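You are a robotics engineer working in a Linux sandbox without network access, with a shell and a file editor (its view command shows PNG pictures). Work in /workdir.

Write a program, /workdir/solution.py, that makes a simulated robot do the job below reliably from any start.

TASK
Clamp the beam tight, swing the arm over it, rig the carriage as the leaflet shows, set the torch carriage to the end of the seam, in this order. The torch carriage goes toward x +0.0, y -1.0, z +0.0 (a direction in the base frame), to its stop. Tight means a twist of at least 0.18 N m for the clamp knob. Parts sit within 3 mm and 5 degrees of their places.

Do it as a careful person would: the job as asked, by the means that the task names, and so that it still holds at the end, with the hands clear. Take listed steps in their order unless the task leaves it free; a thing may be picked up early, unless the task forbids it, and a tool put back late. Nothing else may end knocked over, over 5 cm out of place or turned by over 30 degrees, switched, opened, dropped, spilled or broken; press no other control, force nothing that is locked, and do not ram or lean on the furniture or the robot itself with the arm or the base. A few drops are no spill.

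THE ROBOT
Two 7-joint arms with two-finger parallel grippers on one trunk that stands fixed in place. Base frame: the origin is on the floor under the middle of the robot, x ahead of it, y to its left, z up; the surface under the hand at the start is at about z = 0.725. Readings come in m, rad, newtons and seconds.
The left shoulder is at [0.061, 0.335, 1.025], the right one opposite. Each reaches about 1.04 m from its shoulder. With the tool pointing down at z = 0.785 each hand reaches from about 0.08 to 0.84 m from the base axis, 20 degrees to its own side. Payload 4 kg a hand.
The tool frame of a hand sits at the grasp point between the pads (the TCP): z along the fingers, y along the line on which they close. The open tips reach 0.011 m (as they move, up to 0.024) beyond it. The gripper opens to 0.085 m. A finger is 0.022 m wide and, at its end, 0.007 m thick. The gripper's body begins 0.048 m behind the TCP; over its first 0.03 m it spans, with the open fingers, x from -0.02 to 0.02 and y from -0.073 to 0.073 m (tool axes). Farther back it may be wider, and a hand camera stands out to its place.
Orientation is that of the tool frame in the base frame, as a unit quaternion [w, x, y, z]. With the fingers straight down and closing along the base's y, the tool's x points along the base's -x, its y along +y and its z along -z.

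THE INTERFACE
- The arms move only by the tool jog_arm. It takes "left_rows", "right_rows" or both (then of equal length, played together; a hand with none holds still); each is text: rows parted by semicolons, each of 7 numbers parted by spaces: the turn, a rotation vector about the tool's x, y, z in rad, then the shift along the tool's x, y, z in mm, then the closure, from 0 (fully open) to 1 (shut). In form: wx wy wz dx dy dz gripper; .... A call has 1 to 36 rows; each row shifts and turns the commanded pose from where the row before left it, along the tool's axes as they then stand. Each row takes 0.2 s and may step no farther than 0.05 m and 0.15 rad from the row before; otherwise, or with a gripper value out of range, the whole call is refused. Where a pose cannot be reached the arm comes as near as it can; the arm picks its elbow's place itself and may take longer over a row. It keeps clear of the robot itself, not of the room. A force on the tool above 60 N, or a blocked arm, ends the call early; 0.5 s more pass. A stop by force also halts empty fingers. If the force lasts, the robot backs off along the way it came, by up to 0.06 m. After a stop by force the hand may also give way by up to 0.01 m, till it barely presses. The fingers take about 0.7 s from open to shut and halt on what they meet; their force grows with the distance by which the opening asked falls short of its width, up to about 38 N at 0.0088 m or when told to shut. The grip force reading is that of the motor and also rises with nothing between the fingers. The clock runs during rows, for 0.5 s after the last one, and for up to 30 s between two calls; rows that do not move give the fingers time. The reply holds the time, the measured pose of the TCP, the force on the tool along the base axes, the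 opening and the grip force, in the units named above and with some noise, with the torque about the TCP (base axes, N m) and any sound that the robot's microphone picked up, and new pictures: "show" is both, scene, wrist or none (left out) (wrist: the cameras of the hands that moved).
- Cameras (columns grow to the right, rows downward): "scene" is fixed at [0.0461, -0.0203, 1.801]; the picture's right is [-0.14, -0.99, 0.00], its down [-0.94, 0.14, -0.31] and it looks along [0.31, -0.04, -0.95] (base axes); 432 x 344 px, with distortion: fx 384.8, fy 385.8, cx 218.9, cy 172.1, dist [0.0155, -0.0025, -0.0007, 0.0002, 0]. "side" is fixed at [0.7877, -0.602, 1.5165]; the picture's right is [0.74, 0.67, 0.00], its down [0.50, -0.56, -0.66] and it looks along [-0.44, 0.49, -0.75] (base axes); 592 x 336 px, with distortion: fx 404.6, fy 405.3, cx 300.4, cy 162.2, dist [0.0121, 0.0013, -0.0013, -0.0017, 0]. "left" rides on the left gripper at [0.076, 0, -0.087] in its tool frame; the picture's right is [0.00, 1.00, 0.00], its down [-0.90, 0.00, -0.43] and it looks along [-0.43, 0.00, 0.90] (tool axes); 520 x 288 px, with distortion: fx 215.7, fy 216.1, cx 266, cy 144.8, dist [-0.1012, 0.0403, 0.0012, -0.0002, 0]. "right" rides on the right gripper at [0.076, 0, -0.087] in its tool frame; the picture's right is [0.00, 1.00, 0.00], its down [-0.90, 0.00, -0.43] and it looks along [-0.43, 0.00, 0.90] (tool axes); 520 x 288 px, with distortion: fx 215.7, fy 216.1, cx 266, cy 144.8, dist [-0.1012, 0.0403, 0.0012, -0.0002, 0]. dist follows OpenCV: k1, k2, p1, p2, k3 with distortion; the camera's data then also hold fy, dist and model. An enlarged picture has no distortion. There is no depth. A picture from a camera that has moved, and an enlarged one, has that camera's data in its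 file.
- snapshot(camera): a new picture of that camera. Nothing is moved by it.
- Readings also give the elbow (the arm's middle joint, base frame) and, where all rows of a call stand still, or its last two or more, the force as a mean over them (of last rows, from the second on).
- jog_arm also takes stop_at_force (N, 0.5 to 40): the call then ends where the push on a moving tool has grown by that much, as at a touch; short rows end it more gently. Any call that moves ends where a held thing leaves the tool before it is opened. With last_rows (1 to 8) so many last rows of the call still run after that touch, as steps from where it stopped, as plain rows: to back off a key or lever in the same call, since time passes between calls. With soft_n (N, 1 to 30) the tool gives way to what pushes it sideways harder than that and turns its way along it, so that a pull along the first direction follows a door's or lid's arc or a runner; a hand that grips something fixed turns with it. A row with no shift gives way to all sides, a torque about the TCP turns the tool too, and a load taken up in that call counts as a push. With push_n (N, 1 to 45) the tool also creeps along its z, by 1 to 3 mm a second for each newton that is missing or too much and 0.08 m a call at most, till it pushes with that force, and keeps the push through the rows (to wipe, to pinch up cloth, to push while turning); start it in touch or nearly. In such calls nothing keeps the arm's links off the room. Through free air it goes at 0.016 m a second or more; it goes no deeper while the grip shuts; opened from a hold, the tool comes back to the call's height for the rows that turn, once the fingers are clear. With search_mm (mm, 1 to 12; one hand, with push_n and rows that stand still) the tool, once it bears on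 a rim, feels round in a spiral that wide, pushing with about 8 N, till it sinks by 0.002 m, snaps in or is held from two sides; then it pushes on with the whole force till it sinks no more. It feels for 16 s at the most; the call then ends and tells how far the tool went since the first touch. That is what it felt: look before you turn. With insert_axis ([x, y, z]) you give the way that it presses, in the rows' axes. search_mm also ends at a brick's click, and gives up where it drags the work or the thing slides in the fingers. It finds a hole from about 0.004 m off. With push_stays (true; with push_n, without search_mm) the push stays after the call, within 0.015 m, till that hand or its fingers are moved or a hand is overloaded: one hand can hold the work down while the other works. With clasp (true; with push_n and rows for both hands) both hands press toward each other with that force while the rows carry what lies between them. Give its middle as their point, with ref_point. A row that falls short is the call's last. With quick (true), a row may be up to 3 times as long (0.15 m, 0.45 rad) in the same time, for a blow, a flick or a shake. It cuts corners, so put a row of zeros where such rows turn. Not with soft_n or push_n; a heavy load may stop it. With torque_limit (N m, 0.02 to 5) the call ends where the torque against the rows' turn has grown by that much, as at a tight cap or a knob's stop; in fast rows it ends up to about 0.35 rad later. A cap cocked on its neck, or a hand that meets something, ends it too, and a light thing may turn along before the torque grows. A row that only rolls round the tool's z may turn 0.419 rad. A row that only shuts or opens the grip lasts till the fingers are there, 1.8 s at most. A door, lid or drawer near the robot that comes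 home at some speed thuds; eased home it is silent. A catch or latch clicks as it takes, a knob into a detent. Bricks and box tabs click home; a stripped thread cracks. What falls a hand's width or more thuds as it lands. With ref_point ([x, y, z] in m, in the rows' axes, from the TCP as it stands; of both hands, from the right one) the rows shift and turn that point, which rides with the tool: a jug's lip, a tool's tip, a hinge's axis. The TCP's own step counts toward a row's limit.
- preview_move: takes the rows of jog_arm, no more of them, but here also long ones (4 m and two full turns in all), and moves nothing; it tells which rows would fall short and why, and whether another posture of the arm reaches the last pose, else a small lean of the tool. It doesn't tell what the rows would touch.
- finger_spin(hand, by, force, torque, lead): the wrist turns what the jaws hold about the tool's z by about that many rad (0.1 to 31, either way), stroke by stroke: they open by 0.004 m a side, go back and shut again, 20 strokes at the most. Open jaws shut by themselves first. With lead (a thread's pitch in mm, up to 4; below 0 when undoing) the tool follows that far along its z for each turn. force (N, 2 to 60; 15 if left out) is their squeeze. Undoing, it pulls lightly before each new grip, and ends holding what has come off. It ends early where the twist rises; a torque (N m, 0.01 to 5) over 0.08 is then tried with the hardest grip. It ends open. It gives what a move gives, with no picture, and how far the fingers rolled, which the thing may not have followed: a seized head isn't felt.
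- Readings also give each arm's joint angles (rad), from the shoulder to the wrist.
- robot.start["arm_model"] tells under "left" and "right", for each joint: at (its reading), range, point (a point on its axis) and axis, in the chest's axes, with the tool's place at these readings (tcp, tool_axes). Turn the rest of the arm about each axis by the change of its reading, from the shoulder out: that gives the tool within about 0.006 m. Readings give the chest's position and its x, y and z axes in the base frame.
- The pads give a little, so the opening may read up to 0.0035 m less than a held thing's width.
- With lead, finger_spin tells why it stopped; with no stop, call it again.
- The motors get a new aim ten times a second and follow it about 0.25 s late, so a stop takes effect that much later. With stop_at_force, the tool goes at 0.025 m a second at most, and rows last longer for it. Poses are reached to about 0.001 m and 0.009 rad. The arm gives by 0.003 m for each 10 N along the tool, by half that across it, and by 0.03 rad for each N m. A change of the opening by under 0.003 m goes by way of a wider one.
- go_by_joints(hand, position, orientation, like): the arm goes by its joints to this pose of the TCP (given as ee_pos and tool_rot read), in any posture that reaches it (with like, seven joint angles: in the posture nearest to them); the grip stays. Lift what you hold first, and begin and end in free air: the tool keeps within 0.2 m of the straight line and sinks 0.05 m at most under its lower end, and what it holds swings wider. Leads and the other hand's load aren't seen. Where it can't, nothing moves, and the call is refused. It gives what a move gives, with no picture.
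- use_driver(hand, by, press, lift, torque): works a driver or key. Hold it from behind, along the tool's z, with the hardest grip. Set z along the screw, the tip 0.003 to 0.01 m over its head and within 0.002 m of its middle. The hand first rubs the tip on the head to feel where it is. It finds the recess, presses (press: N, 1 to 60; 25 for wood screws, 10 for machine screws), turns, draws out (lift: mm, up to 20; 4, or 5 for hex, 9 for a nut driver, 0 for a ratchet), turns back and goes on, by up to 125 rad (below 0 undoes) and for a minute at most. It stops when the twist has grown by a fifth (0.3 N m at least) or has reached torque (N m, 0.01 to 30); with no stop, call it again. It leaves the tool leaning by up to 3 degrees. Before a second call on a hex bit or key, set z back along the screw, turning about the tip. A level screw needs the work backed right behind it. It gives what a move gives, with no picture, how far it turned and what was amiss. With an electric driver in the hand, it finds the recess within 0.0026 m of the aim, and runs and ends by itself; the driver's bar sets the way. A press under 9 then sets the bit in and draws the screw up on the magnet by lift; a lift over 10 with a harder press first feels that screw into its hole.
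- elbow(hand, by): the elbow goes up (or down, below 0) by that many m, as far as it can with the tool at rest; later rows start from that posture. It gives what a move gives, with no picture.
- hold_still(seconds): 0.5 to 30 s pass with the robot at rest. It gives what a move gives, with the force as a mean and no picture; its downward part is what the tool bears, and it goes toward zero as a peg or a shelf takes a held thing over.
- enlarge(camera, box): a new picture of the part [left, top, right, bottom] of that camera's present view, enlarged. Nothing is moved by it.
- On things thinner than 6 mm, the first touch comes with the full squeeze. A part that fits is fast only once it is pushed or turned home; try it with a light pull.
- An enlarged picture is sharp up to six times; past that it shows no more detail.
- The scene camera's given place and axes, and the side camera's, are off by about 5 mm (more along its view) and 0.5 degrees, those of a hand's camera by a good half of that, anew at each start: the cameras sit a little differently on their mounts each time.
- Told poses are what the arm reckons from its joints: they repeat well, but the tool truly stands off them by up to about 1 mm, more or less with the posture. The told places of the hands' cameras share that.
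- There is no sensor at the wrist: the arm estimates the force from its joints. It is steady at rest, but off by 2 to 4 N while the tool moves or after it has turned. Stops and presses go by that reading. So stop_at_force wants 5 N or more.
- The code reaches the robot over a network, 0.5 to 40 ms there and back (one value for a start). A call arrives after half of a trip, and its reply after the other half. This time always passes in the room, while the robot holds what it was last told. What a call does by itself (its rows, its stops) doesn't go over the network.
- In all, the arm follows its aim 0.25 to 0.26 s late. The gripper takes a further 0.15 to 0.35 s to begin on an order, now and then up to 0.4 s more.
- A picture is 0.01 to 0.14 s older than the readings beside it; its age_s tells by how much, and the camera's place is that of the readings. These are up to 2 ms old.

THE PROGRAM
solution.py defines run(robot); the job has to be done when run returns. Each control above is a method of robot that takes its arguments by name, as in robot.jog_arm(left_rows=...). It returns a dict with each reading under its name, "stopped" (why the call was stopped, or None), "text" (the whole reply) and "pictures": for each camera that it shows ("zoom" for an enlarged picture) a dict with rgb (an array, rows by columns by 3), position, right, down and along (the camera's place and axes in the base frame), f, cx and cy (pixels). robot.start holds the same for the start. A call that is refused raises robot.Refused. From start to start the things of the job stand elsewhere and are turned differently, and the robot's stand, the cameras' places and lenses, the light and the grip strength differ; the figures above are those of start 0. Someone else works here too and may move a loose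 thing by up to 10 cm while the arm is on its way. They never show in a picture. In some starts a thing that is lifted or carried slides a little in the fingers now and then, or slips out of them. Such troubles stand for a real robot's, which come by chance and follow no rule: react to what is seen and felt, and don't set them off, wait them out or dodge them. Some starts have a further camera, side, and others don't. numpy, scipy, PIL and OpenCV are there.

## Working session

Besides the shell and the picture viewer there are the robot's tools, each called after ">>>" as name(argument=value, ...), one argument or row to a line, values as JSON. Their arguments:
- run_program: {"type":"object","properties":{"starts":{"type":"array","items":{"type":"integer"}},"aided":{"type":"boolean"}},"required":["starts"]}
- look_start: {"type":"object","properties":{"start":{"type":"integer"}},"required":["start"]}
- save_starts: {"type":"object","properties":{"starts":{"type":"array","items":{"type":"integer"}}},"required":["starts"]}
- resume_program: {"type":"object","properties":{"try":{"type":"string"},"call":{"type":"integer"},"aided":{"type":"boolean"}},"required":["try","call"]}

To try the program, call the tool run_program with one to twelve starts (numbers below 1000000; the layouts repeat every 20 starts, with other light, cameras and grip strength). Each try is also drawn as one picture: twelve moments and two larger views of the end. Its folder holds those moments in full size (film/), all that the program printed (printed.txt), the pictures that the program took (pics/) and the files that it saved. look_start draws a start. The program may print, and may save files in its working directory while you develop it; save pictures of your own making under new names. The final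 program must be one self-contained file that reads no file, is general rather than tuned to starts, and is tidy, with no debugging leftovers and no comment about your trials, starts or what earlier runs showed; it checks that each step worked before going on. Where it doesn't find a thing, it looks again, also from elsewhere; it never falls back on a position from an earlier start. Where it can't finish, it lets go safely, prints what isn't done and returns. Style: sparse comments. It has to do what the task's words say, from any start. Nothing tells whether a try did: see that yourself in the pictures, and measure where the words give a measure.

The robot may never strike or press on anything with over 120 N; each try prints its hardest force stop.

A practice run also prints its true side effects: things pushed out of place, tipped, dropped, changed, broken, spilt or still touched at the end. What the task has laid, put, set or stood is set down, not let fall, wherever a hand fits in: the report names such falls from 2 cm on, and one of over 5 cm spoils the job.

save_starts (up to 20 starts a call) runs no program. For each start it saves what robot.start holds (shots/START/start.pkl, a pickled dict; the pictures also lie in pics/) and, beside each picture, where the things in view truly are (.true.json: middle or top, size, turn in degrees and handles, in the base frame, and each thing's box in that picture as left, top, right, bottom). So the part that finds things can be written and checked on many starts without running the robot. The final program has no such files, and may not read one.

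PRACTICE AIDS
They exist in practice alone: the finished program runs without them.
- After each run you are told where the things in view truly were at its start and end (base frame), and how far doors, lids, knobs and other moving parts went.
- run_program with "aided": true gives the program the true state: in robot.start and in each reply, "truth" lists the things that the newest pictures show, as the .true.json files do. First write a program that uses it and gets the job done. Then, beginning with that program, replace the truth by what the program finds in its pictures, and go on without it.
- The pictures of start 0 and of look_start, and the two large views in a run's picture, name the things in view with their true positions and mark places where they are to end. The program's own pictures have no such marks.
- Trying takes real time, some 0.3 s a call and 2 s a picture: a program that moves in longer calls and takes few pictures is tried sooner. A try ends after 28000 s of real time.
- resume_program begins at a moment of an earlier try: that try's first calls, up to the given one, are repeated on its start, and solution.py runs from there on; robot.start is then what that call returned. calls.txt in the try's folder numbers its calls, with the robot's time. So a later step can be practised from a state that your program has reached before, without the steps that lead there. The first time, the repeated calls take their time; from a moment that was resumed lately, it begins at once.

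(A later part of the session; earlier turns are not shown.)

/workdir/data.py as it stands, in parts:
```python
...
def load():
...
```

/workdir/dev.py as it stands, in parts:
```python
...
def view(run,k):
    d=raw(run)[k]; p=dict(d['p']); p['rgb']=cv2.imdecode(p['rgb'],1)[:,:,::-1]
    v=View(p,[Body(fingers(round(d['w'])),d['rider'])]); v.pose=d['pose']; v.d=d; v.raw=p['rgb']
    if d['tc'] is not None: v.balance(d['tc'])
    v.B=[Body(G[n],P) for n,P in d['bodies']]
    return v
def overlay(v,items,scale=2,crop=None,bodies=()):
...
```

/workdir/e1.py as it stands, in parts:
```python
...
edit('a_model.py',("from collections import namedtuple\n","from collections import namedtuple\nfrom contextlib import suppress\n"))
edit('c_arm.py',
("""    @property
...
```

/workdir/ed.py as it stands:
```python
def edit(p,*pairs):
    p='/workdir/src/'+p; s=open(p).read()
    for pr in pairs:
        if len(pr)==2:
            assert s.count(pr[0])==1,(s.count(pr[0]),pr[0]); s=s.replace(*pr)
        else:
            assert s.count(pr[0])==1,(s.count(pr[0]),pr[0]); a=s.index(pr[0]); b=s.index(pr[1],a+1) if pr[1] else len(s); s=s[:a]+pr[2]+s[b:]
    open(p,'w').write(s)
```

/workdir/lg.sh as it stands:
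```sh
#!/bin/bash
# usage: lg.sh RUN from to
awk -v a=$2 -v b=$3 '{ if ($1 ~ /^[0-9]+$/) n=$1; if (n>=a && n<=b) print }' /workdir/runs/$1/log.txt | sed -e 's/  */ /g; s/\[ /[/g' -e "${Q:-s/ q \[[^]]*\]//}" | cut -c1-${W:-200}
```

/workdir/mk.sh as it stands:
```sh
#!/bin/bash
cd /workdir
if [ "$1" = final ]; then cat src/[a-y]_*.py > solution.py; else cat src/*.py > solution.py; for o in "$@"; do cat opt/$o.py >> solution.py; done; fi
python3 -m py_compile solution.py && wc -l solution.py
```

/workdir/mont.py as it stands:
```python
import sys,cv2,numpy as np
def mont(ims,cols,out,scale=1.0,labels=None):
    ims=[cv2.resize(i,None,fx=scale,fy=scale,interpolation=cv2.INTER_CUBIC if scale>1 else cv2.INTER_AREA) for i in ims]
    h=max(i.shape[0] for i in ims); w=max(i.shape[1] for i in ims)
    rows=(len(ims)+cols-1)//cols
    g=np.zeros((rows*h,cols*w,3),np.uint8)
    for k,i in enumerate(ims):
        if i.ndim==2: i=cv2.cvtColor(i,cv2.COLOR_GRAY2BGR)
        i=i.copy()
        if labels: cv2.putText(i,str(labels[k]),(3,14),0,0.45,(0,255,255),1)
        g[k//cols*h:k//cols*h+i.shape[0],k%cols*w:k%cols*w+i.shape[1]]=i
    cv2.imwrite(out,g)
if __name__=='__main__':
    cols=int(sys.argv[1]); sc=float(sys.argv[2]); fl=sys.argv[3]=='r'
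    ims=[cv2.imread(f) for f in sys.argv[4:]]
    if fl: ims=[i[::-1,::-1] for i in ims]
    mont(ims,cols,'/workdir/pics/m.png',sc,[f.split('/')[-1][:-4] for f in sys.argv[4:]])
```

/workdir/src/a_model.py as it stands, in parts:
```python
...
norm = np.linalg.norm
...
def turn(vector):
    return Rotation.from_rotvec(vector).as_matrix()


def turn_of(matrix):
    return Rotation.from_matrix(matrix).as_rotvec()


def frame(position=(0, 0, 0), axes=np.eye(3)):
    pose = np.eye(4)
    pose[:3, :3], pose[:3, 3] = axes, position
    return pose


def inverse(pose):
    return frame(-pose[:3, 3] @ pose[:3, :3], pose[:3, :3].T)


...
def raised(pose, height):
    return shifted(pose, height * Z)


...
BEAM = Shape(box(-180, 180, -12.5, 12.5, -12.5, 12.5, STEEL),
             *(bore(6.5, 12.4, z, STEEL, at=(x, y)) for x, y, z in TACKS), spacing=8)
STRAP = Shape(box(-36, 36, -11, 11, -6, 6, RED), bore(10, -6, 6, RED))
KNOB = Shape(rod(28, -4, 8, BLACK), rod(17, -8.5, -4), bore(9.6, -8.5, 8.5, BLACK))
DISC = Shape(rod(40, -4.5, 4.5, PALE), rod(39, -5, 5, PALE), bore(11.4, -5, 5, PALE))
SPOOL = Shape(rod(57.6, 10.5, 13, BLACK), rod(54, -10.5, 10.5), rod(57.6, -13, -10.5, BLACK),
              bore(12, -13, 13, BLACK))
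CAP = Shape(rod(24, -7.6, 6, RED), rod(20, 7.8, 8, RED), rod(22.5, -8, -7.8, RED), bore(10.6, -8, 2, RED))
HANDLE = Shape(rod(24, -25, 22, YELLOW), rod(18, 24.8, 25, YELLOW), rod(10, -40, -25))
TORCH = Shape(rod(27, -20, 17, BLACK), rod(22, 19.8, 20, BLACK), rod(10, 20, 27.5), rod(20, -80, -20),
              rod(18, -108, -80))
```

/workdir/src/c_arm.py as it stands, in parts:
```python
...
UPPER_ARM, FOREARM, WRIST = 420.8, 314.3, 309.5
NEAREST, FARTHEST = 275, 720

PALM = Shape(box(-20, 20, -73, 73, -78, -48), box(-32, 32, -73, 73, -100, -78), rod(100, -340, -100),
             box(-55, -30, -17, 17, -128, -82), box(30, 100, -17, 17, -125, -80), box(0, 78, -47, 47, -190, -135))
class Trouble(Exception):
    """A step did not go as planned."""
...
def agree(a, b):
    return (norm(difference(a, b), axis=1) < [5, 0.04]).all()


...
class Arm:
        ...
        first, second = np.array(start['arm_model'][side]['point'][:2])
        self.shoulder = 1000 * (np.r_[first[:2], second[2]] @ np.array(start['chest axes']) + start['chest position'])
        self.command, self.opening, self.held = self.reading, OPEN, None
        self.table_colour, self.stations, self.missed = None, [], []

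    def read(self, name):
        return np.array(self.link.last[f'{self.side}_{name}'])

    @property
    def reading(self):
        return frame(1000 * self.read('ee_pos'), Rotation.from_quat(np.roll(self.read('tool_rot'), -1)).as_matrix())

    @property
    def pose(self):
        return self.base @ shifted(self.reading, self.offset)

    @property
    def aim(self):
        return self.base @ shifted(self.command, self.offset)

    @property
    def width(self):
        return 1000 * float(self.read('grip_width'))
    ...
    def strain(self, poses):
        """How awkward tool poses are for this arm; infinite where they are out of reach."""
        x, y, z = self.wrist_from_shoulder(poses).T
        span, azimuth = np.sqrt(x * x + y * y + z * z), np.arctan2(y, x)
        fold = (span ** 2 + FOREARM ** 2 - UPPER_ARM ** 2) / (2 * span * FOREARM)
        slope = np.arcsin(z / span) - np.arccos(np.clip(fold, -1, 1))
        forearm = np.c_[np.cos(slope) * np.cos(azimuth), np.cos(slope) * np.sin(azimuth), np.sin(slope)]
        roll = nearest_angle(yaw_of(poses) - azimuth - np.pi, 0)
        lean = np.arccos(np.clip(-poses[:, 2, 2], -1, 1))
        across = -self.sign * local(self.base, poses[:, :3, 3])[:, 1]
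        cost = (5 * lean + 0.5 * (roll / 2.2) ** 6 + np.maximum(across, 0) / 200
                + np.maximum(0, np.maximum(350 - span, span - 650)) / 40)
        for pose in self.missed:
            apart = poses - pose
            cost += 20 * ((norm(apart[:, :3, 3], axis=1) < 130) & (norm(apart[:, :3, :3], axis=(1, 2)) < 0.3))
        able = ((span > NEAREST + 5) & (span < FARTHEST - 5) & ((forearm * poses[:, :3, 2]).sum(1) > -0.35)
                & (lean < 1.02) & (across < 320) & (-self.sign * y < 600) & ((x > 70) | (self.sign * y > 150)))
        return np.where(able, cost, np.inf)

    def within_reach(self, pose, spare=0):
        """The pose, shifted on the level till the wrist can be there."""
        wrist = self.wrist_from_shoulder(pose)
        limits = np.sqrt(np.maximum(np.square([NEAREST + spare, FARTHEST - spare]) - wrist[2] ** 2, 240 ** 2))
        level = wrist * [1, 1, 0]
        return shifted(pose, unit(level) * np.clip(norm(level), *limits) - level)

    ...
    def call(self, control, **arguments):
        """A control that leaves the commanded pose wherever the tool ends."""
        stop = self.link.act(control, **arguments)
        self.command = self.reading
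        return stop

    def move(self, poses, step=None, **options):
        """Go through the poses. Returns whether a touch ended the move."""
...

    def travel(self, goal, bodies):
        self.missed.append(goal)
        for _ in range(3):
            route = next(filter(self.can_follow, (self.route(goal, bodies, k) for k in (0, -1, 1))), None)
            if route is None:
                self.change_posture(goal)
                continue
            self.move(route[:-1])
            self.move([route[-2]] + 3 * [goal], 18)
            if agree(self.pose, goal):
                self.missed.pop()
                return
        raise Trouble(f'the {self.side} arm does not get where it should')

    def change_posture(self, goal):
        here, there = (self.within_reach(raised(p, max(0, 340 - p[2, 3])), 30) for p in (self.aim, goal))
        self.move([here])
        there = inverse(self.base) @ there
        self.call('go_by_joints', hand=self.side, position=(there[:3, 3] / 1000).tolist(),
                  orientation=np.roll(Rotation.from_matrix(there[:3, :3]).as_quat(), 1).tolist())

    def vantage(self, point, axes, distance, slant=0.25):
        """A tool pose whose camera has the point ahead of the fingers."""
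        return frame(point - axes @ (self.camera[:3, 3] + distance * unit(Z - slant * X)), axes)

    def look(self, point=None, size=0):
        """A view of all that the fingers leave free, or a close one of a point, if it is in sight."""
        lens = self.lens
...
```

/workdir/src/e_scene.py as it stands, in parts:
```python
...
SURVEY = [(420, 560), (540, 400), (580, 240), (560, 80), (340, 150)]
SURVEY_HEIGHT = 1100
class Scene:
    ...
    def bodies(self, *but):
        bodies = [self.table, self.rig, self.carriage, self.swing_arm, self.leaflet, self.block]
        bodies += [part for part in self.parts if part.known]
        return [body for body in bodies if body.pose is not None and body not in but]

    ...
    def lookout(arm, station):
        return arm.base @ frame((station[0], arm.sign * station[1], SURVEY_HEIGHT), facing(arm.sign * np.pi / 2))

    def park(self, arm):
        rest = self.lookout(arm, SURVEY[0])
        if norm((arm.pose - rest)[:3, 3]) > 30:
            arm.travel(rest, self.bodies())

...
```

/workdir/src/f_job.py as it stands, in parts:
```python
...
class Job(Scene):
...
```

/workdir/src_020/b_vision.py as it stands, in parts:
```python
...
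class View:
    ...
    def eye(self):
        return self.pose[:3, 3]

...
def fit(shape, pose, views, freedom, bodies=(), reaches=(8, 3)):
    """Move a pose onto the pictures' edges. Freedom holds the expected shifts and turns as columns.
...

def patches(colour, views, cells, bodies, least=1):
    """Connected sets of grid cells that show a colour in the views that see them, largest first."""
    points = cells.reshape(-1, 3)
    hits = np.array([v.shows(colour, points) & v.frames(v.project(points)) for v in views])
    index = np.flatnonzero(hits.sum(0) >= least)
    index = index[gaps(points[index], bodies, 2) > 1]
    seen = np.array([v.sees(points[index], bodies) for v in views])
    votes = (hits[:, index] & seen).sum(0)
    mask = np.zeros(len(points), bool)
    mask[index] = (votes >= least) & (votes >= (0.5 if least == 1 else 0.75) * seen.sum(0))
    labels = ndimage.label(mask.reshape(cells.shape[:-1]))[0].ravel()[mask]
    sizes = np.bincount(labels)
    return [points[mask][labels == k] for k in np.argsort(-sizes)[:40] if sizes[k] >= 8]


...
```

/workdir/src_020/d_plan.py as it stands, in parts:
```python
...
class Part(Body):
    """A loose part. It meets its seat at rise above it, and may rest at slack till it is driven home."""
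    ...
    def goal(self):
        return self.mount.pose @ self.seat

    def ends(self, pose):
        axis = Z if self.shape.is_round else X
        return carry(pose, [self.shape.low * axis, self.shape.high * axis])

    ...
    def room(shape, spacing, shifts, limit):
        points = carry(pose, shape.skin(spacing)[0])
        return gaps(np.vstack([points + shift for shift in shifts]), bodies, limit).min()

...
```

View /workdir/pics/m.png

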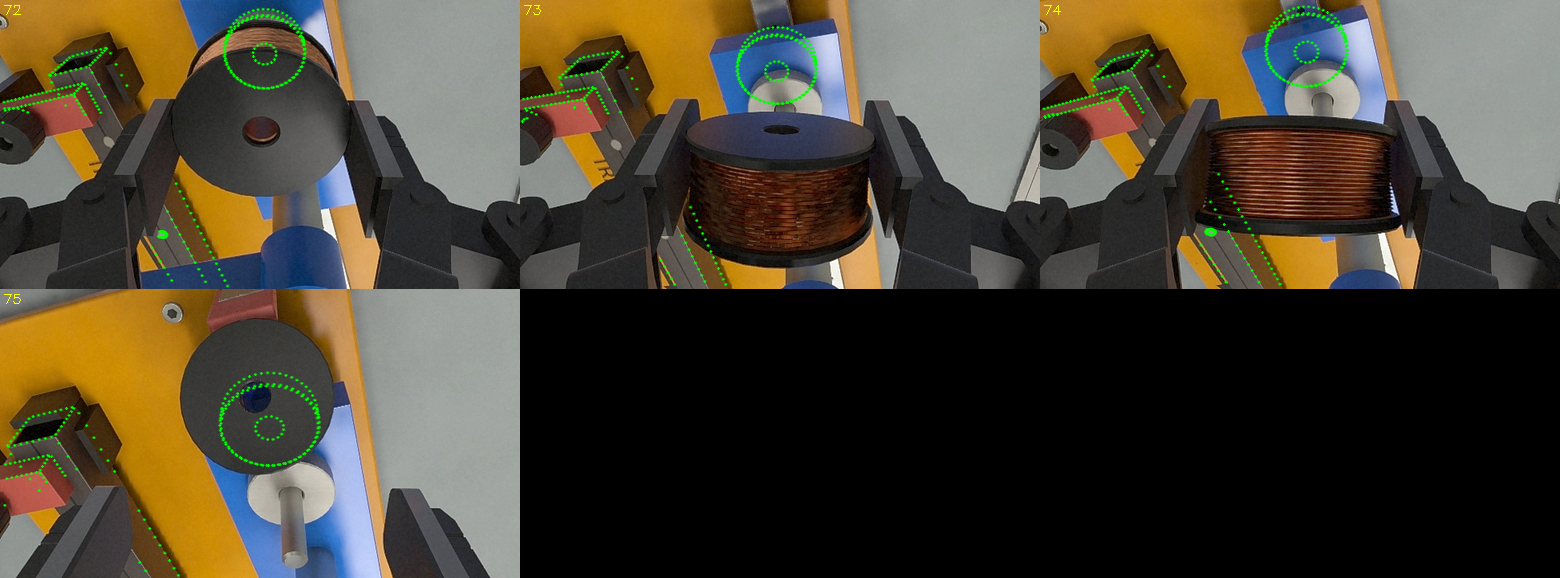

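```bash
cd /workdir && cat > t18.py <<'E'
from dev import *
ims=[]
for r,k in [('021_start203',72),('021_start203',73),('021_start203',74)]:
    v=view(r,k); H=v.d['hand']; held=v.d['held']
    fr=np.kron(np.eye(2),H[:3,:3])*[10,0.5,10,0.01,0.3,0.01]
    res=[]
    for a in np.arange(-1.5,1.51,0.3):
      for dz in (0,8):
        g=H@frame(dz*Z,turn(a*Y))@held
        p,s=fit(SPOOL,g,[v],fr,[],(10,4,1.5)); res.append((s,a,dz,p))
    s,a,dz,p=max(res,key=lambda t:t[0]); q=inverse(H)@p
    print(k,'%.2f'%s,a,dz,held[:3,3],q[:3,3],np.degrees(turn_of(q[:3,:3]@held[:3,:3].T)))
    ims+=[overlay(v,[(SPOOL,H@held)],1),overlay(v,[(SPOOL,p)],1)]
cv2.imwrite('pics/m.png',np.hstack(ims[:2]+ims[3:4]))
E
python3 t18.py; Q=' ' W=250 ./lg.sh 021_start203 389 397 | grep -E 'NOTE|PLAN'; grep -m1 'PLAN wire' runs/021_start203/log.txt;  grep -h -B9 -A1 '## search' runs/021_start20{0,2,4,5}/log.txt runs/020_start13{1,8,9}/log.txt | grep -E 'HOLD|search|sink|left tool|right tool' | sed -e 's/  */ /g; s/\[ /[/g; s/ q \[[^]]*\]//; s/ r\[[^]]*\]//; s/{.*//' | cut -c1-150
```

```text
72 0.79 2.220446049250313e-16 8 [-0.29 -0.    8.44] [ 3.31 -0.39 22.23] [ 0.03 -0.43  0.  ]
73 0.52 1.5000000000000004 0 [-0.29 -0.    8.44] [ 2.28  0.   -0.45] [-0.24 75.93  0.18]
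74 0.45 1.2000000000000002 0 [-0.29 -0.    8.44] [ 1.92 -0.2   5.66] [-0.03 68.27  0.02]
NOTE examine/approach/fit_part wire spool q0.87 True [98.9 344.0 13.0] z[0.0 -0.0 -57.3] x0.0 d[0.5 -0.1 0.0]
PLAN wire spool left cost 1.6 seat True grasp [0.0 0.0 8.4] pick [ 98.4 344.1  21.4] y-180 l0 put [ 61.0 170.0  83.4] y-105 l0 1.3s
HOLD wire spool view 72 sup 0.79 d [0.0 -0.7 2.7] deg [-0.1 1.8 0.0] foot [-0.4 -0.7 2.7]
 397 868.6 l feel/sink/lower [59.9 169.6 121.0] y90 l2 e[-0.3 -0.3 41.5] F [0.4 0.7 -1.0] w55.7 
 398 869.8 l feel/sink/lower [59.9 169.6 121.0] y90 l2 e[-0.2 -0.2 41.0] F [-0.5 -0.3 -2.1] w55.7 
 399 876.2 l lower/insert/fit_part [60.8 172.1 84.8] y90 l2 F [0.9 -1.6 -1.0] w55.7 
## search wire spool
 400 877.4 l feel/sink/lower [60.8 172.1 84.8] y90 l2 e[0.0 0.0 4.8] F [0.0 -0.3 -2.9] w55.7 
HOLD spool cap view 79 sup 0.78 d [0.1 -0.7 1.2] deg [-0.1 0.2 0.0] foot [0.1 -0.7 1.2]
 434 920.0 l feel/sink/lower [61.2 169.9 125.4] y120 l0 e[0.4 -0.3 16.8] F [-0.4 0.1 0.8] w23.6 
 435 921.2 l feel/sink/lower [61.4 169.7 125.4] y120 l0 e[0.5 -0.4 16.6] F [0.0 -0.5 1.1] w23.6 
 436 926.2 l lower/insert/fit_part [61.2 172.0 115.5] y120 l0 F [-0.1 -1.0 1.7] w23.6 
## search spool cap
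 437 927.3 l feel/sink/lower [61.2 172.0 115.4] y120 l0 e[0.0 0.0 6.6] F [-0.2 0.0 0.0] w23.6 
HOLD torch view 107 sup 0.70 d [-0.2 0.3 0.1] deg [0.2 -0.2 0.0] foot [-0.7 -0.0 0.0]
 589 1087.8 r feel/sink/lower [-49.4 109.3 228.6] y-135 l8 e[0.5 0.1 55.4] F [-0.3 0.1 -0.9] w26.8 
 590 1089.0 r feel/sink/lower [-49.4 109.5 228.8] y-135 l8 e[0.3 0.2 55.5] F [1.4 -1.3 -1.1] w26.8 
 591 1093.8 r lower/insert/fit_part [-49.8 109.4 179.4] y-135 l8 F [-0.5 -2.8 1.7] w26.8 
## search torch
 592 1095.2 r feel/sink/lower [-49.8 109.4 179.4] y-135 l8 e[0.0 0.0 6.2] F [0.1 0.5 1.0] w26.8 
HOLD clamp strap view 35 sup 0.82 d [-0.7 0.2 0.1] deg [0.0 -0.1 -0.0] foot [-0.7 0.2 0.0]
 171 217.2 l feel/sink/lower [-80.1 -160.4 97.2] y180 l0 e[0.5 -0.4 29.5] F [0.6 -0.6 1.9] w22.0 
 172 218.3 l feel/sink/lower [-80.1 -160.2 97.2] y180 l0 e[0.3 -0.1 29.4] F [0.0 0.2 0.1] w22.0 
 173 224.0 l lower/insert/fit_part [-80.2 -157.5 73.4] y180 l0 F [0.2 0.2 -2.1] w22.0 
## search clamp strap
 174 225.2 l feel/sink/lower [-80.2 -157.5 73.4] y180 l0 e[0.0 0.0 5.6] F [0.0 -0.6 0.4] w22.0 
HOLD torch view 93 sup 0.76 d [0.5 -0.6 0.1] deg [-0.0 -0.8 0.0] foot [-1.0 -0.6 0.1]
 523 1036.9 r feel/sink/lower [-47.9 109.7 228.3] y165 l0 e[0.4 0.1 56.6] F [-0.1 -1.4 -3.6] w26.9 
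 524 1038.1 r feel/sink/lower [-47.8 109.6 228.3] y165 l0 e[0.4 -0.0 56.2] F [-1.4 -0.3 -1.4] w26.9 
 525 1043.0 r lower/insert/fit_part [-48.1 109.1 179.1] y165 l0 F [-0.6 -0.1 -0.8] w26.9 
## search torch
 526 1044.2 r feel/sink/lower [-48.1 109.2 179.1] y165 l0 e[0.0 0.1 7.0] F [0.1 0.0 -2.2] w26.9 
HOLD torch view 112 sup 0.74 d [0.0 0.4 0.3] deg [0.2 -0.4 0.0] foot [-0.8 -0.1 0.3]
 594 1103.3 r feel/sink/lower [-48.7 110.5 227.1] y-165 l0 e[-0.0 0.5 55.0] F [0.0 -0.5 -2.0] w26.8 
 595 1104.6 r feel/sink/lower [-48.5 110.5 227.2] y-165 l0 e[0.2 0.3 55.4] F [-0.3 -0.7 -2.0] w26.8 
 596 1109.3 r lower/insert/fit_part [-48.8 110.1 177.8] y-165 l1 F [1.2 -0.5 -2.3] w26.8 
## search torch
 597 1110.6 r feel/sink/lower [-48.8 110.1 177.8] y-165 l1 e[0.0 0.0 6.0] F [0.5 0.1 -2.3] w26.8 
HOLD clamp knob view 67 sup 0.71 d [-0.8 -0.2 0.9] deg [-0.0 -0.1 -0.0] foot [-0.8 -0.2 0.9]
 346 596.6 r feel/sink/lower [-80.3 -158.8 96.7] y-150 l0 e[-0.8 1.0 17.9] F [-0.5 -0.1 -0.3] w27.1 
 347 597.8 r feel/sink/lower [-80.3 -159.0 96.6] y-150 l0 e[-0.5 0.5 17.9] F [-0.1 0.3 -0.9] w27.1 
 348 606.8 r lower/insert/fit_part [-79.3 -160.7 91.6] y-149 l1 F [-1.4 1.6 1.1] w27.1 
## search clamp knob
 349 608.0 r feel/sink/lower [-79.3 -160.7 91.6] y-149 l1 e[0.0 0.0 12.9] F [0.4 -1.0 0.7] w27.1 
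HOLD clamp strap view 35 sup 0.82 d [-0.4 -0.1 0.1] deg [-0.0 -0.1 -0.0] foot [-0.4 -0.1 0.1]
 171 221.3 r feel/sink/lower [-79.6 -160.3 77.0] y-180 l0 e[0.5 -0.4 8.7] F [-1.3 1.0 -0.3] w22.1 
 172 222.6 r feel/sink/lower [-79.7 -160.3 76.9] y-180 l0 e[0.2 -0.2 8.6] F [0.5 -0.2 0.2] w22.1 
 173 230.0 r lower/insert/fit_part [-79.4 -159.8 76.3] y179 l0 F [2.2 -2.2 -0.2] w22.1 
## search clamp strap
 174 231.2 r feel/sink/lower [-79.4 -159.8 76.3] y179 l0 e[0.0 0.0 8.0] F [-0.4 -0.9 0.0] w22.1 
```

View /workdir/pics/m.png

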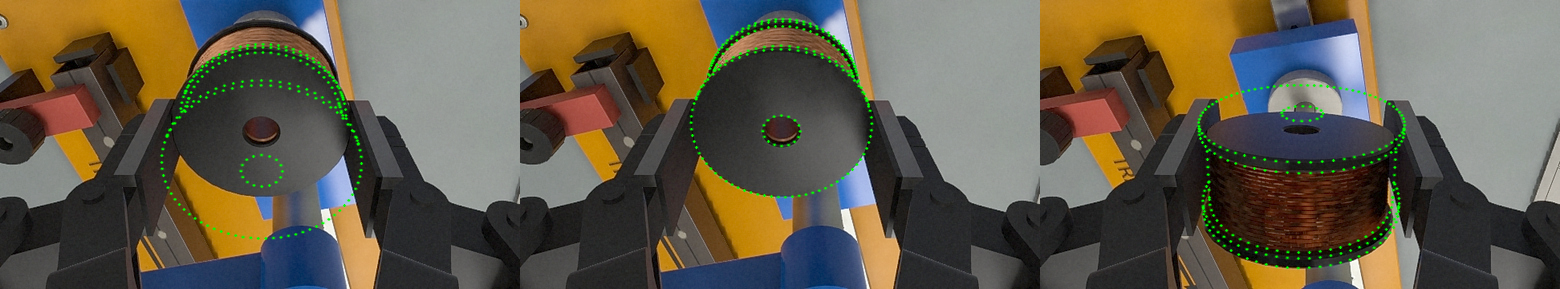

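```bash
cd /workdir && cat > t19.py <<'E'
import re,glob,sys,numpy as np,pickle
np.set_printoptions(suppress=True,precision=1,linewidth=200,floatmode='fixed')
for r in sorted(glob.glob(sys.argv[1])):
    Q={'l':[],'r':[]}
    for l in open(r+'/log.txt'):
        m=re.match(r'\s*\d+\s+[\d.]+ ([lr]) .* q \[([^\]]*)\]',l)
        if m: Q[m[1]].append(list(map(float,m[2].split())))
    o=r[-3:]
    for s in 'lr':
        q=np.array(Q[s]); o+=' | %s first %s q1 %s q2 %s q3 %s'%(s,q[0,:3],*(np.array([q[:,k].min(),q[:,k].max()]) for k in range(3)))
    print(re.sub(r'\[ ','[',re.sub(' +',' ',o)))
E
python3 t19.py 'runs/021*'; grep -h -E 'by_joints|no way there' runs/*/log.txt | cut -d' ' -f1,3- | sort | uniq -c | head; python3 -c "
import pickle,numpy as np
s=pickle.load(open('shots/3/start.pkl','rb'))
for k,v in s['arm_model']['right'].items(): print(k,v if isinstance(v,(bool,str)) or isinstance(v[0],bool) else np.array(v).round(3).tolist())
"; grep -l -i 'like=' *.py runs/*/solution.py | head
```

```text
200 | l first [0.4 0.6 -0.3] q1 [-0.7 1.5] q2 [0.1 1.1] q3 [-1.1 0.7] | r first [0.3 0.5 0.9] q1 [-0.8 1.3] q2 [0.1 1.0] q3 [-0.7 1.1]
201 | l first [0.2 0.3 -0.5] q1 [-1.2 1.1] q2 [0.1 0.9] q3 [-1.0 1.1] | r first [-0.7 0.3 -1.3] q1 [-1.3 1.5] q2 [0.0 1.0] q3 [-1.3 1.1]
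202 | l first [-0.9 0.5 -1.4] q1 [-1.3 0.6] q2 [0.1 1.2] q3 [-1.4 0.6] | r first [0.3 0.4 -0.3] q1 [-0.7 1.2] q2 [0.1 1.0] q3 [-0.5 1.0]
203 | l first [0.2 0.3 -0.5] q1 [-1.2 1.1] q2 [0.1 0.9] q3 [-1.2 1.0] | r first [0.6 0.4 1.1] q1 [-0.8 2.6] q2 [-1.0 0.7] q3 [-0.5 2.5]
204 | l first [2.3 -0.7 1.4] q1 [-0.8 2.3] q2 [-0.7 1.1] q3 [-1.1 1.7] | r first [0.1 0.5 -0.6] q1 [-1.1 1.1] q2 [0.1 1.2] q3 [-0.7 0.2]
205 | l first [0.3 0.4 -0.5] q1 [-0.9 1.1] q2 [0.1 1.3] q3 [-1.0 0.5] | r first [2.1 -0.6 1.3] q1 [-0.6 2.1] q2 [-0.6 1.4] q3 [-0.2 1.8]
206 | l first [0.1 0.3 -0.5] q1 [-1.1 0.7] q2 [0.1 1.0] q3 [-1.1 0.4] | r first [-0.6 0.6 -1.4] q1 [-1.3 1.1] q2 [0.1 1.0] q3 [-1.9 1.0]
207 | l first [0.1 0.6 -0.6] q1 [-1.0 1.3] q2 [0.1 1.1] q3 [-1.2 1.0] | r first [0.4 0.6 1.2] q1 [-0.9 1.3] q2 [0.1 0.9] q3 [-0.5 1.2]
208 | l first [-0.0 0.6 -0.8] q1 [-1.1 0.6] q2 [0.1 1.1] q3 [-1.0 0.4] | r first [-0.9 0.1 -0.0] q1 [-1.2 0.9] q2 [0.1 1.4] q3 [-1.1 0.9]
209 | l first [-0.1 0.5 -0.7] q1 [-1.0 1.2] q2 [0.0 1.4] q3 [-1.6 1.0] | r first [-0.4 0.5 -1.1] q1 [-1.2 2.7] q2 [-1.0 0.8] q3 [-1.1 2.5]
211 | l first [-0.3 0.5 -0.9] q1 [-1.3 0.8] q2 [0.1 1.0] q3 [-1.3 0.6] | r first [-0.0 0.3 -0.7] q1 [-1.0 1.4] q2 [0.1 1.1] q3 [-0.8 1.1]
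213 | l first [0.1 0.4 -0.6] q1 [-1.0 1.1] q2 [0.1 0.9] q3 [-1.2 0.9] | r first [-0.5 0.4 -1.0] q1 [-1.3 2.4] q2 [-1.0 1.1] q3 [-1.6 2.5]
      1    self.link.act('go_by_joints', hand=self.side, position=(there[:3, 3] / 1000).tolist(),
      8 ##
     52 ## TROUBLE it found no way there; nothing moved
      1 <run_path>.Trouble: found no way there; nothing moved
      1 Refused: found no way there; nothing moved
at [0.632, 0.367, 1.079, 1.486, -0.321, 1.48, -2.692]
range [[-3.054, 3.054], [-2.199, 2.199], [-3.054, 3.054], [0.035, 2.531], [-3.054, 3.054], [-2.042, 2.042], [-3.054, 3.054]]
point [[0.06, -0.33, -0.128], [0.063, -0.334, 0.0], [0.128, -0.295, 0.196], [0.191, -0.245, 0.391], [0.381, -0.329, 0.37], [0.476, -0.375, 0.36], [0.476, -0.375, 0.193]]
axis [[0.0, 0.0, 1.0], [-0.591, 0.807, 0.0], [-0.289, -0.212, -0.934], [0.385, 0.867, -0.316], [-0.898, 0.431, 0.09], [0.433, 0.902, -0.002], [-0.0, 0.002, 1.0]]
slides [False, False, False, False, False, False, False]
tcp [0.476, -0.375, 0.051]
tool_axes [[-1.0, -0.002, -0.0], [-0.002, 1.0, -0.002], [0.0, -0.002, -1.0]]
```

```bash
cd /workdir && for r in 203 209 213; do grep -E '^ *[0-9]+ +[0-9.]+ r ' runs/021_start$r/log.txt | sed -e 's/  */ /g; s/\[ /[/g; s/ e\[[^]]*\] r\[[^]]*\]//; s/ F \[[^]]*\]//; s/{.*//' | awk '{split($0,a,"q \\["); split(a[2],q," "); if ((q[1]-p)^2>0.25 && (q[2]<0.1 || p2<0.1) && n<7) {print last; print; print "-"; n++} p=q[1]; p2=q[2]; last=$0}' | head -12 | cut -c1-140; echo; done
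cat > opt/like.py <<'E'
def _explore(s):
    for arm in s.arms:
        for st in (None, SURVEY[0], SURVEY[1], SURVEY[4]):
            if st: arm.travel(s.lookout(arm, st), s.bodies())
            else:
                arm.move([raised(arm.aim, max(0, SURVEY_HEIGHT - arm.reading[2, 3]))]); continue
            q = arm.read('joint angles'); t = s.link.last['time_s']; p = arm.pose
            try:
                arm.call('go_by_joints', hand=arm.side, position=arm.read('ee_pos').tolist(), orientation=arm.read('tool_rot').tolist(), like=[0, 0.4, 0, 1.4, 0, 1.4, float(q[6])])
                print(arm.side, st, q, arm.read('joint angles'), (arm.pose - p)[:3, 3], '%.1f' % (s.link.last['time_s'] - t))
            except Trouble as e: print(arm.side, st, q, e)
        s.park(arm)
    raise Trouble('test')
Job.explore = _explore
Job.steps = lambda s: []
E
./mk.sh like
```

```text
 1 1.3 r explore [480.9 -371.1 374.6] y0 l0 w85.2 q [0.6 0.4 1.1 1.4 -0.3 1.6 -2.7] 
-
 323 765.6 r travel/go/go_to_see [-134.2 -160.1 169.2] y-180 l0 w42.0 q [1.1 0.1 0.5 2.3 -0.1 0.7 -0.6] 
 326 769.5 r travel/park/go [21.7 -560.4 372.9] y-90 l0 w42.0 q [1.7 -0.6 1.7 1.4 0.6 1.7 1.6] 
-
 327 770.8 r travel/park/go [21.7 -560.0 374.2] y-90 l0 w42.0 q [1.7 -0.6 1.7 1.4 0.6 1.7 1.6] 
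 534 1075.6 r travel/go/go_to_see [140.5 -343.0 353.0] y-171 l0 w85.2 q [2.5 -0.5 2.2 1.3 0.4 1.6 -0.1] 
-
 565 1111.4 r release/let_go [137.0 -342.8 190.6] y-171 l0 w37.2 q [2.5 -0.7 2.3 1.6 0.6 1.1 -0.3] 
 567 1114.6 r travel/park/go [18.7 -560.0 373.3] y-90 l0 w37.2 q [1.7 -0.6 1.6 1.4 0.6 1.7 1.6] 
-

 368 843.6 r travel/go/go_to_see [-133.7 -159.6 169.5] y180 l0 w42.0 q [1.1 0.1 0.5 2.3 -0.1 0.7 -0.6] 
 371 847.5 r travel/park/go [22.0 -560.3 372.2] y-90 l0 w42.0 q [1.7 -0.6 1.7 1.4 0.6 1.7 1.6] 
-
 372 848.8 r travel/park/go [21.7 -559.0 373.5] y-90 l0 w42.0 q [1.7 -0.6 1.7 1.4 0.6 1.6 1.6] 
 506 1032.0 r travel/go/go_to_see [152.7 -338.8 352.0] y175 l0 w85.1 q [2.6 -0.5 2.3 1.2 0.4 1.6 -0.3] 
-
 534 1064.3 r release/let_go [148.0 -339.5 189.0] y176 l0 w37.6 q [2.6 -0.7 2.4 1.6 0.5 1.1 -0.5] 
 536 1067.8 r travel/park/go [20.6 -560.4 372.4] y-90 l0 w37.6 q [1.7 -0.6 1.7 1.4 0.6 1.7 1.6] 
-
 537 1069.1 r travel/park/go [20.3 -559.4 373.0] y-90 l0 w37.6 q [1.7 -0.6 1.7 1.4 0.6 1.7 1.6] 
 546 1089.2 r travel/go/go_to_see [124.7 -363.8 245.1] y47 l9 w85.1 q [2.5 -0.4 2.5 1.7 0.1 1.0 -2.3] 
-

 325 769.0 r travel/go/go_to_see [-133.8 -159.7 168.4] y-180 l0 w42.2 q [1.1 0.1 0.5 2.3 -0.1 0.7 -0.6] 
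 328 772.7 r travel/park/go [23.1 -559.9 374.5] y-90 l0 w42.2 q [1.7 -0.6 1.7 1.4 0.6 1.7 1.6] 
-
 487 982.4 r release/let_go [28.1 -392.2 190.3] y172 l1 w38.4 q [2.2 -0.4 2.2 2.0 0.4 0.9 -0.4] 
 489 985.8 r travel/park/go [22.2 -560.7 373.9] y-90 l0 w38.4 q [1.7 -0.6 1.6 1.4 0.6 1.7 1.6] 
-

1626 solution.py
```

>>> run_program(
  starts=[204,205],
)

```text
start 204: the program ran to its end; ended at 51 s after 32 calls; force stops 0; side effects: none; picture: runs/022_start204/film.png
truly, at the start (base frame, m): short tacked beam middle [0.29, 0.253, 0.737], turned -100.0 degrees; clamp strap middle [0.427, 0.456, 0.731], turned 3.0 degrees; clamp strap middle [0.314, -0.169, 0.731], turned -148.0 degrees; brake disc middle [0.529, 0.56, 0.73], turned 106.0 degrees; mini wire spool middle [0.588, 0.214, 0.738], turned 166.0 degrees; clamp knob middle [0.364, 0.615, 0.733], turned -4.0 degrees; clamp knob middle [0.379, -0.139, 0.733], turned -10.0 degrees; machine torch middle [0.488, -0.181, 0.798], turned -92.0 degrees; push handle middle [0.487, -0.246, 0.835], turned -92.0 degrees; spool cap middle [0.543, 0.451, 0.733], turned -85.0 degrees; torch carriage middle [0.511, 0.275, 0.767], slid to 0.0 (shut 0.0, open 0.22); swing arm middle [0.511, 0.215, 0.861], turned to 0.0 degrees (shut 0.0, open 90.0); torch block middle [0.488, -0.211, 0.771], turned -92.0 degrees; seam rig leaflet middle [0.786, 0.211, 0.858], turned -81.0 degrees
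truly, at the end (base frame, m): short tacked beam middle [0.29, 0.253, 0.737], turned -100.0 degrees; clamp strap middle [0.427, 0.456, 0.731], turned 3.0 degrees; clamp strap middle [0.314, -0.169, 0.731], turned -148.0 degrees; brake disc middle [0.529, 0.56, 0.73], turned 106.0 degrees; mini wire spool middle [0.588, 0.214, 0.738], turned 166.0 degrees; clamp knob middle [0.364, 0.615, 0.733], turned -4.0 degrees; clamp knob middle [0.379, -0.139, 0.733], turned -10.0 degrees; machine torch middle [0.488, -0.181, 0.798], turned -92.0 degrees; push handle middle [0.487, -0.246, 0.835], turned -92.0 degrees; spool cap middle [0.543, 0.451, 0.733], turned -85.0 degrees; torch carriage middle [0.511, 0.275, 0.767], slid to 0.0 (shut 0.0, open 0.22); swing arm middle [0.511, 0.215, 0.861], turned to 0.0 degrees (shut 0.0, open 90.0)
truly, parts that move: torch carriage slides from 0 (shut) to 220 (open) mm: 0 at the start, 0 to 0 on the way, 0 at the end; swing arm turns from 0 (shut) to 90 (open) degrees: 0 at the start, 0 to 0 on the way, 0 at the end
left (420, 560) [ 1.7 -0.6  1.7  1.4  0.6  1.7  1.6] [-0.5  0.3  0.1  1.4 -0.0  1.5  2.2] [0.5 0.1 0.1] 6.4
left (540, 400) [-0.2  0.4 -0.0  1.2  0.0  1.6  1.7] [-0.0  0.4  0.2  1.2 -0.1  1.6  1.8] [ 0.1 -0.2  0.1] 1.4
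left (340, 150) [ 0.5  0.0 -0.1  1.6  0.0  1.5  1.0] [ 0.3  0.1 -0.3  1.6  0.0  1.5  1.0] [0.1 0.2 0.0] 1.3
right (420, 560) [-0.7  0.3 -0.2  1.4  0.0  1.5  2.1] [-0.3  0.3  0.4  1.4 -0.1  1.5  2.2] [-0.3  0.0  0.6] 2.1
right (540, 400) [-0.0  0.4  0.2  1.2 -0.1  1.6  1.8] [-0.0  0.4  0.2  1.2 -0.1  1.6  1.8] [ 0.1 -0.1 -0.1] 0.8
right (340, 150) [ 0.5  0.1 -0.1  1.6  0.0  1.5  1.0] [ 0.3  0.1 -0.3  1.6  0.0  1.5  1.0] [ 0.2 -0.3 -0.1] 1.3
Stopped because test. Not done: .
t=51 real=55 cpu=1 by_joints | by_joints | by_joints | by_joints | by_joints | by_joints | 32 TROUBLE test

start 205: the program ran to its end; ended at 51 s after 32 calls; force stops 0; side effects: none; picture: runs/022_start205/film.png
truly, at the start (base frame, m): short tacked beam middle [0.396, -0.11, 0.737], turned -92.0 degrees; clamp strap middle [0.507, 0.28, 0.731], turned 155.0 degrees; clamp strap middle [0.777, -0.509, 0.731], turned -126.0 degrees; brake disc middle [0.531, 0.148, 0.73], turned 150.0 degrees; mini wire spool middle [0.786, 0.133, 0.738], turned 37.0 degrees; clamp knob middle [0.711, 0.205, 0.733], turned 100.0 degrees; clamp knob middle [0.673, -0.11, 0.733], turned -75.0 degrees; machine torch middle [0.508, -0.472, 0.798], turned -116.0 degrees; push handle middle [0.479, -0.53, 0.835], turned -116.0 degrees; spool cap middle [0.707, 0.076, 0.733], turned 73.0 degrees; torch carriage middle [0.611, -0.025, 0.767], slid to 0.0 (shut 0.0, open 0.22); swing arm middle [0.611, -0.085, 0.861], turned to 0.0 degrees (shut 0.0, open 90.0); torch block middle [0.494, -0.498, 0.771], turned -116.0 degrees
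truly, at the end (base frame, m): short tacked beam middle [0.396, -0.11, 0.737], turned -92.0 degrees; clamp strap middle [0.507, 0.28, 0.731], turned 155.0 degrees; clamp strap middle [0.777, -0.509, 0.731], turned -126.0 degrees; brake disc middle [0.531, 0.148, 0.73], turned 150.0 degrees; mini wire spool middle [0.786, 0.133, 0.738], turned 37.0 degrees; clamp knob middle [0.711, 0.205, 0.733], turned 100.0 degrees; clamp knob middle [0.673, -0.11, 0.733], turned -75.0 degrees; machine torch middle [0.508, -0.472, 0.798], turned -116.0 degrees; push handle middle [0.479, -0.53, 0.835], turned -116.0 degrees; spool cap middle [0.707, 0.076, 0.733], turned 73.0 degrees; torch carriage middle [0.611, -0.025, 0.767], slid to 0.0 (shut 0.0, open 0.22); torch block middle [0.494, -0.498, 0.771], turned -116.0 degrees
truly, parts that move: torch carriage slides from 0 (shut) to 220 (open) mm: 0 at the start, 0 to 0 on the way, 0 at the end; swing arm turns from 0 (shut) to 90 (open) degrees: 0 at the start, 0 to 0 on the way, 0 at the end
left (420, 560) [-0.5  0.3  0.1  1.4 -0.0  1.5  2.2] [-0.3  0.3  0.3  1.4 -0.1  1.5  2.2] [ 0.0 -0.3  0.1] 1.4
left (540, 400) [ 0.0  0.4  0.3  1.2 -0.1  1.6  1.8] [ 0.0  0.4  0.3  1.2 -0.1  1.6  1.8] [0.0 0.0 0.0] 0.8
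left (340, 150) [ 0.5  0.0 -0.0  1.6  0.0  1.5  1.0] [ 0.3  0.1 -0.3  1.6  0.0  1.5  1.0] [ 0.2  0.1 -0.2] 1.3
right (420, 560) [ 1.7 -0.5  1.8  1.4  0.5  1.6  1.7] [-0.5  0.3  0.1  1.4 -0.0  1.5  2.2] [-0.1  0.3 -0.5] 6.3
right (540, 400) [-0.2  0.4 -0.0  1.1  0.0  1.6  1.7] [-0.0  0.4  0.2  1.2 -0.1  1.6  1.8] [0.1 0.4 0.0] 1.3
right (340, 150) [ 0.5  0.1 -0.1  1.6  0.0  1.5  1.0] [ 0.3  0.1 -0.3  1.6  0.0  1.5  1.0] [ 0.1 -0.1 -0.1] 1.3
Stopped because test. Not done: .
t=51 real=55 cpu=1 by_joints | by_joints | by_joints | by_joints | by_joints | by_joints | 32 TROUBLE test
```

```bash
cd /workdir && cat > e3.py <<'E'
from ed import edit
edit('c_arm.py',
("NEAREST, FARTHEST = 275, 720\n","NEAREST, FARTHEST = 275, 720\nELBOW_ON_TOP = [0, 0.4, 0, 1.4, 0, 1.4, 0]\n"),
("""    @property
    def points(self):""","""    @property
    def twisted(self):
        \"\"\"Whether the shoulder has flipped over, which leaves its first joint little room.\"\"\"
        return abs(self.read('joint angles')[[0, 2]].sum()) > 2.8

    @property
    def points(self):"""),
("""            cost += 20 * ((norm(apart[:, :3, 3], axis=1) < 130) & (norm(apart[:, :3, :3], axis=(1, 2)) < 0.3))
""","""            cost += (norm(apart[:, :3, 3], axis=1) < 130) * np.where(norm(apart[:, :3, :3], axis=(1, 2)) < 0.6, 20, 6)
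"""),
("    def travel(self, goal, bodies):","    def vantage(","""    def travel(self, goal, bodies):
        if self.twisted and not self.held:
            self.change_posture(self.aim)
        for _ in range(3):
            route = next(filter(self.can_follow, (self.route(goal, bodies, k) for k in (0, -1, 1))), None)
            if route:
                self.move(route[:-1])
                self.move([route[-2]] + 3 * [goal], 18)
                if agree(self.pose, goal):
                    return
            elif not self.change_posture(self.aim if self.twisted else goal):
                break
        self.missed.append(goal)
        raise Trouble(f'the {self.side} arm does not get where it should')

    def change_posture(self, goal):
        \"\"\"Go by the joints to a pose high over the goal. Returns whether there was a way.\"\"\"
        here, there = (self.within_reach(raised(p, max(0, 360 - p[2, 3])), 30) for p in (self.aim, goal))
        self.move([raised(self.aim, max(0, 220 - self.aim[2, 3])), here])
        there = inverse(self.base) @ there
        with suppress(Trouble):
            self.call('go_by_joints', hand=self.side, position=(there[:3, 3] / 1000).tolist(), like=ELBOW_ON_TOP,
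                      orientation=np.roll(Rotation.from_matrix(there[:3, :3]).as_quat(), 1).tolist())
            return True
        return False

"""))
edit('b_vision.py',
("def patches(colour","""def fit_held(shape, hand, grasped, view, bodies):
    \"\"\"The pose of a thing that may have slid or pivoted between the pads, and its support.\"\"\"
    freedom = np.kron(np.eye(2), hand[:3, :3]) * [5, 0.5, 5, 0.01, 0.15, 0.01]
    tries = []
    for x, z, pivot in product((0, -7, 7), (0, 8, 16), (0, -0.35, 0.35)):
        guess = hand @ frame((x, 0, z), turn(pivot * Y)) @ grasped
        pose, support = fit(shape, guess, [view], freedom, bodies, (8, 3, 1.5))
        tries.append((pose, support - 0.1 * bool(tries)))
    return max(tries, key=lambda t: t[1])


def patches(colour"""))
E
python3 e3.py; cat > t20.py <<'E'
from dev import *
from multiprocessing import Pool
import re
N={'beam':BEAM,'clamp strap':STRAP,'clamp knob':KNOB,'brake disc':DISC,'wire spool':SPOOL,'spool cap':CAP,'push handle':HANDLE,'torch':TORCH}
def one(r):
    out=[]; rng=np.random.default_rng(int(r[-3:]))
    for l in open(f'runs/{r}/log.txt'):
        m=re.match(r'HOLD (.*) view (\d+)',l)
        if not m: continue
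        sh=N[m[1]]; v=view(r,int(m[2])); H=v.d['hand']; held=v.d['held']; P=Part('',sh,None,None,0)
        t=time.time(); p,s=fit_held(sh,H,held,v,v.B); t=time.time()-t
        e=norm(P.ends(p)-P.ends(H@held),axis=1).max()
        d=frame((rng.uniform(-6,6),0,rng.uniform(3,15)),turn(rng.uniform(-.2,.2)*Y))
        p2,s2=fit_held(sh,H,inverse(d)@inverse(H)@p,v,v.B)
        out.append((r,m[1],int(m[2]),s,e,(inverse(H)@p-held)[:3,3],s2,norm(P.ends(p)-P.ends(p2),axis=1).max(),t))
    return out
R=sum(Pool(8).map(one,[r.split('/')[-1] for r in sys.argv[1:]]),[])
for o in R:
    if o[4]>2.5: print('%s %s %d s%.2f e%.1f %s'%o[:6])
for n in N:
    a=np.array([(o[3],o[6],o[7],o[8]) for o in R if o[1]==n])
    print(n,len(a),'min sup %.2f'%a[:,0].min(),'synthetic misses',[(float(round(x[1],2)),float(round(x[2],1))) for x in a if x[2]>1.5],'t %.1f'%a[:,3].mean())
E
python3 t20.py runs/019* runs/02[01]*
```

```text
019_start123 beam 28 s0.66 e2.7 [-0.47  0.24  0.87]
019_start123 clamp strap 41 s0.90 e3.8 [-0.97  0.13  3.4 ]
019_start123 push handle 82 s0.77 e2.7 [ 1.44 -0.06  2.12]
019_start124 beam 28 s0.50 e38.8 [-3.61 -0.47 -5.18]
019_start129 beam 28 s0.67 e4.3 [-0.14  0.16  0.51]
019_start129 clamp strap 41 s0.83 e2.6 [-0.83  0.05  1.76]
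020_start130 clamp strap 48 s0.81 e5.4 [-0.93  0.22  4.93]
020_start134 beam 28 s0.70 e5.5 [-0.13 -0.43  5.05]
020_start136 beam 28 s0.62 e2.6 [-0.35  0.17  0.16]
020_start136 clamp knob 55 s0.82 e2.6 [-1.82 -0.42 -1.71]
020_start137 beam 28 s0.66 e4.0 [ 0.21 -0.21  0.44]
020_start138 clamp strap 47 s0.81 e3.1 [-0.33  0.07  2.96]
020_start139 beam 28 s0.73 e3.2 [-0.25  0.53  0.51]
020_start145 beam 28 s0.58 e3.6 [-0.68 -0.11  0.18]
021_start200 beam 28 s0.65 e2.5 [-0.47  0.2  -0.26]
021_start200 wire spool 72 s0.79 e2.8 [ 0.   -0.65  2.69]
021_start203 wire spool 72 s0.70 e14.3 [ 3.58 -0.4  13.79]
021_start203 wire spool 74 s0.26 e5.2 [ 1.56  0.1  -3.78]
021_start204 beam 28 s0.62 e2.8 [0.29 0.24 0.14]
021_start206 beam 28 s0.73 e2.5 [-0.56  0.43  0.16]
021_start207 beam 28 s0.62 e2.6 [-0.51  0.33  0.67]
021_start208 beam 28 s0.70 e3.5 [-0.12  0.37  0.35]
021_start209 beam 28 s0.76 e4.7 [-0.33 -0.4   3.56]
beam 30 min sup 0.50 synthetic misses [(0.64, 2.0), (0.54, 27.7), (0.61, 3.7), (0.58, 27.9), (0.78, 1.5), (0.61, 44.5), (0.6, 1.9), (0.64, 38.5), (0.61, 4.1), (0.62, 40.5), (0.63, 2.2), (0.66, 2.7), (0.68, 26.4), (0.66, 39.4), (0.64, 5.8), (0.68, 36.9), (0.66, 4.2), (0.63, 41.7), (0.62, 38.6), (0.67, 46.2), (0.66, 36.4), (0.61, 1.7), (0.66, 39.2), (0.72, 4.2)] t 1.9
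clamp strap 60 min sup 0.78 synthetic misses [(0.75, 2.2)] t 1.8
clamp knob 59 min sup 0.70 synthetic misses [(0.74, 2.4), (0.65, 3.5), (0.76, 4.1)] t 1.5
brake disc 29 min sup 0.55 synthetic misses [(0.56, 1.6), (0.55, 1.7)] t 2.0
wire spool 32 min sup 0.22 synthetic misses [(0.37, 15.9), (0.5, 15.0)] t 2.5
spool cap 32 min sup 0.75 synthetic misses [(0.78, 1.6)] t 1.9
push handle 47 min sup 0.49 synthetic misses [(0.77, 2.2), (0.82, 3.5), (0.57, 3.4), (0.55, 3.3), (0.49, 6.7), (0.64, 3.5), (0.66, 12.4), (0.55, 1.8), (0.69, 18.0), (0.63, 1.7), (0.56, 1.9)] t 1.5
torch 26 min sup 0.65 synthetic misses [(0.61, 76.1), (0.75, 1.7), (0.52, 14.4), (0.53, 16.2), (0.46, 4.9), (0.61, 6.2), (0.53, 9.4), (0.66, 1.6), (0.69, 2.0), (0.72, 9.5), (0.53, 13.6), (0.48, 39.8), (0.52, 16.4), (0.53, 77.8), (0.57, 8.9), (0.53, 15.0), (0.57, 11.3), (0.61, 9.5), (0.64, 4.5), (0.65, 1.9), (0.54, 6.6), (0.59, 2.8), (0.69, 13.3)] t 2.7
```

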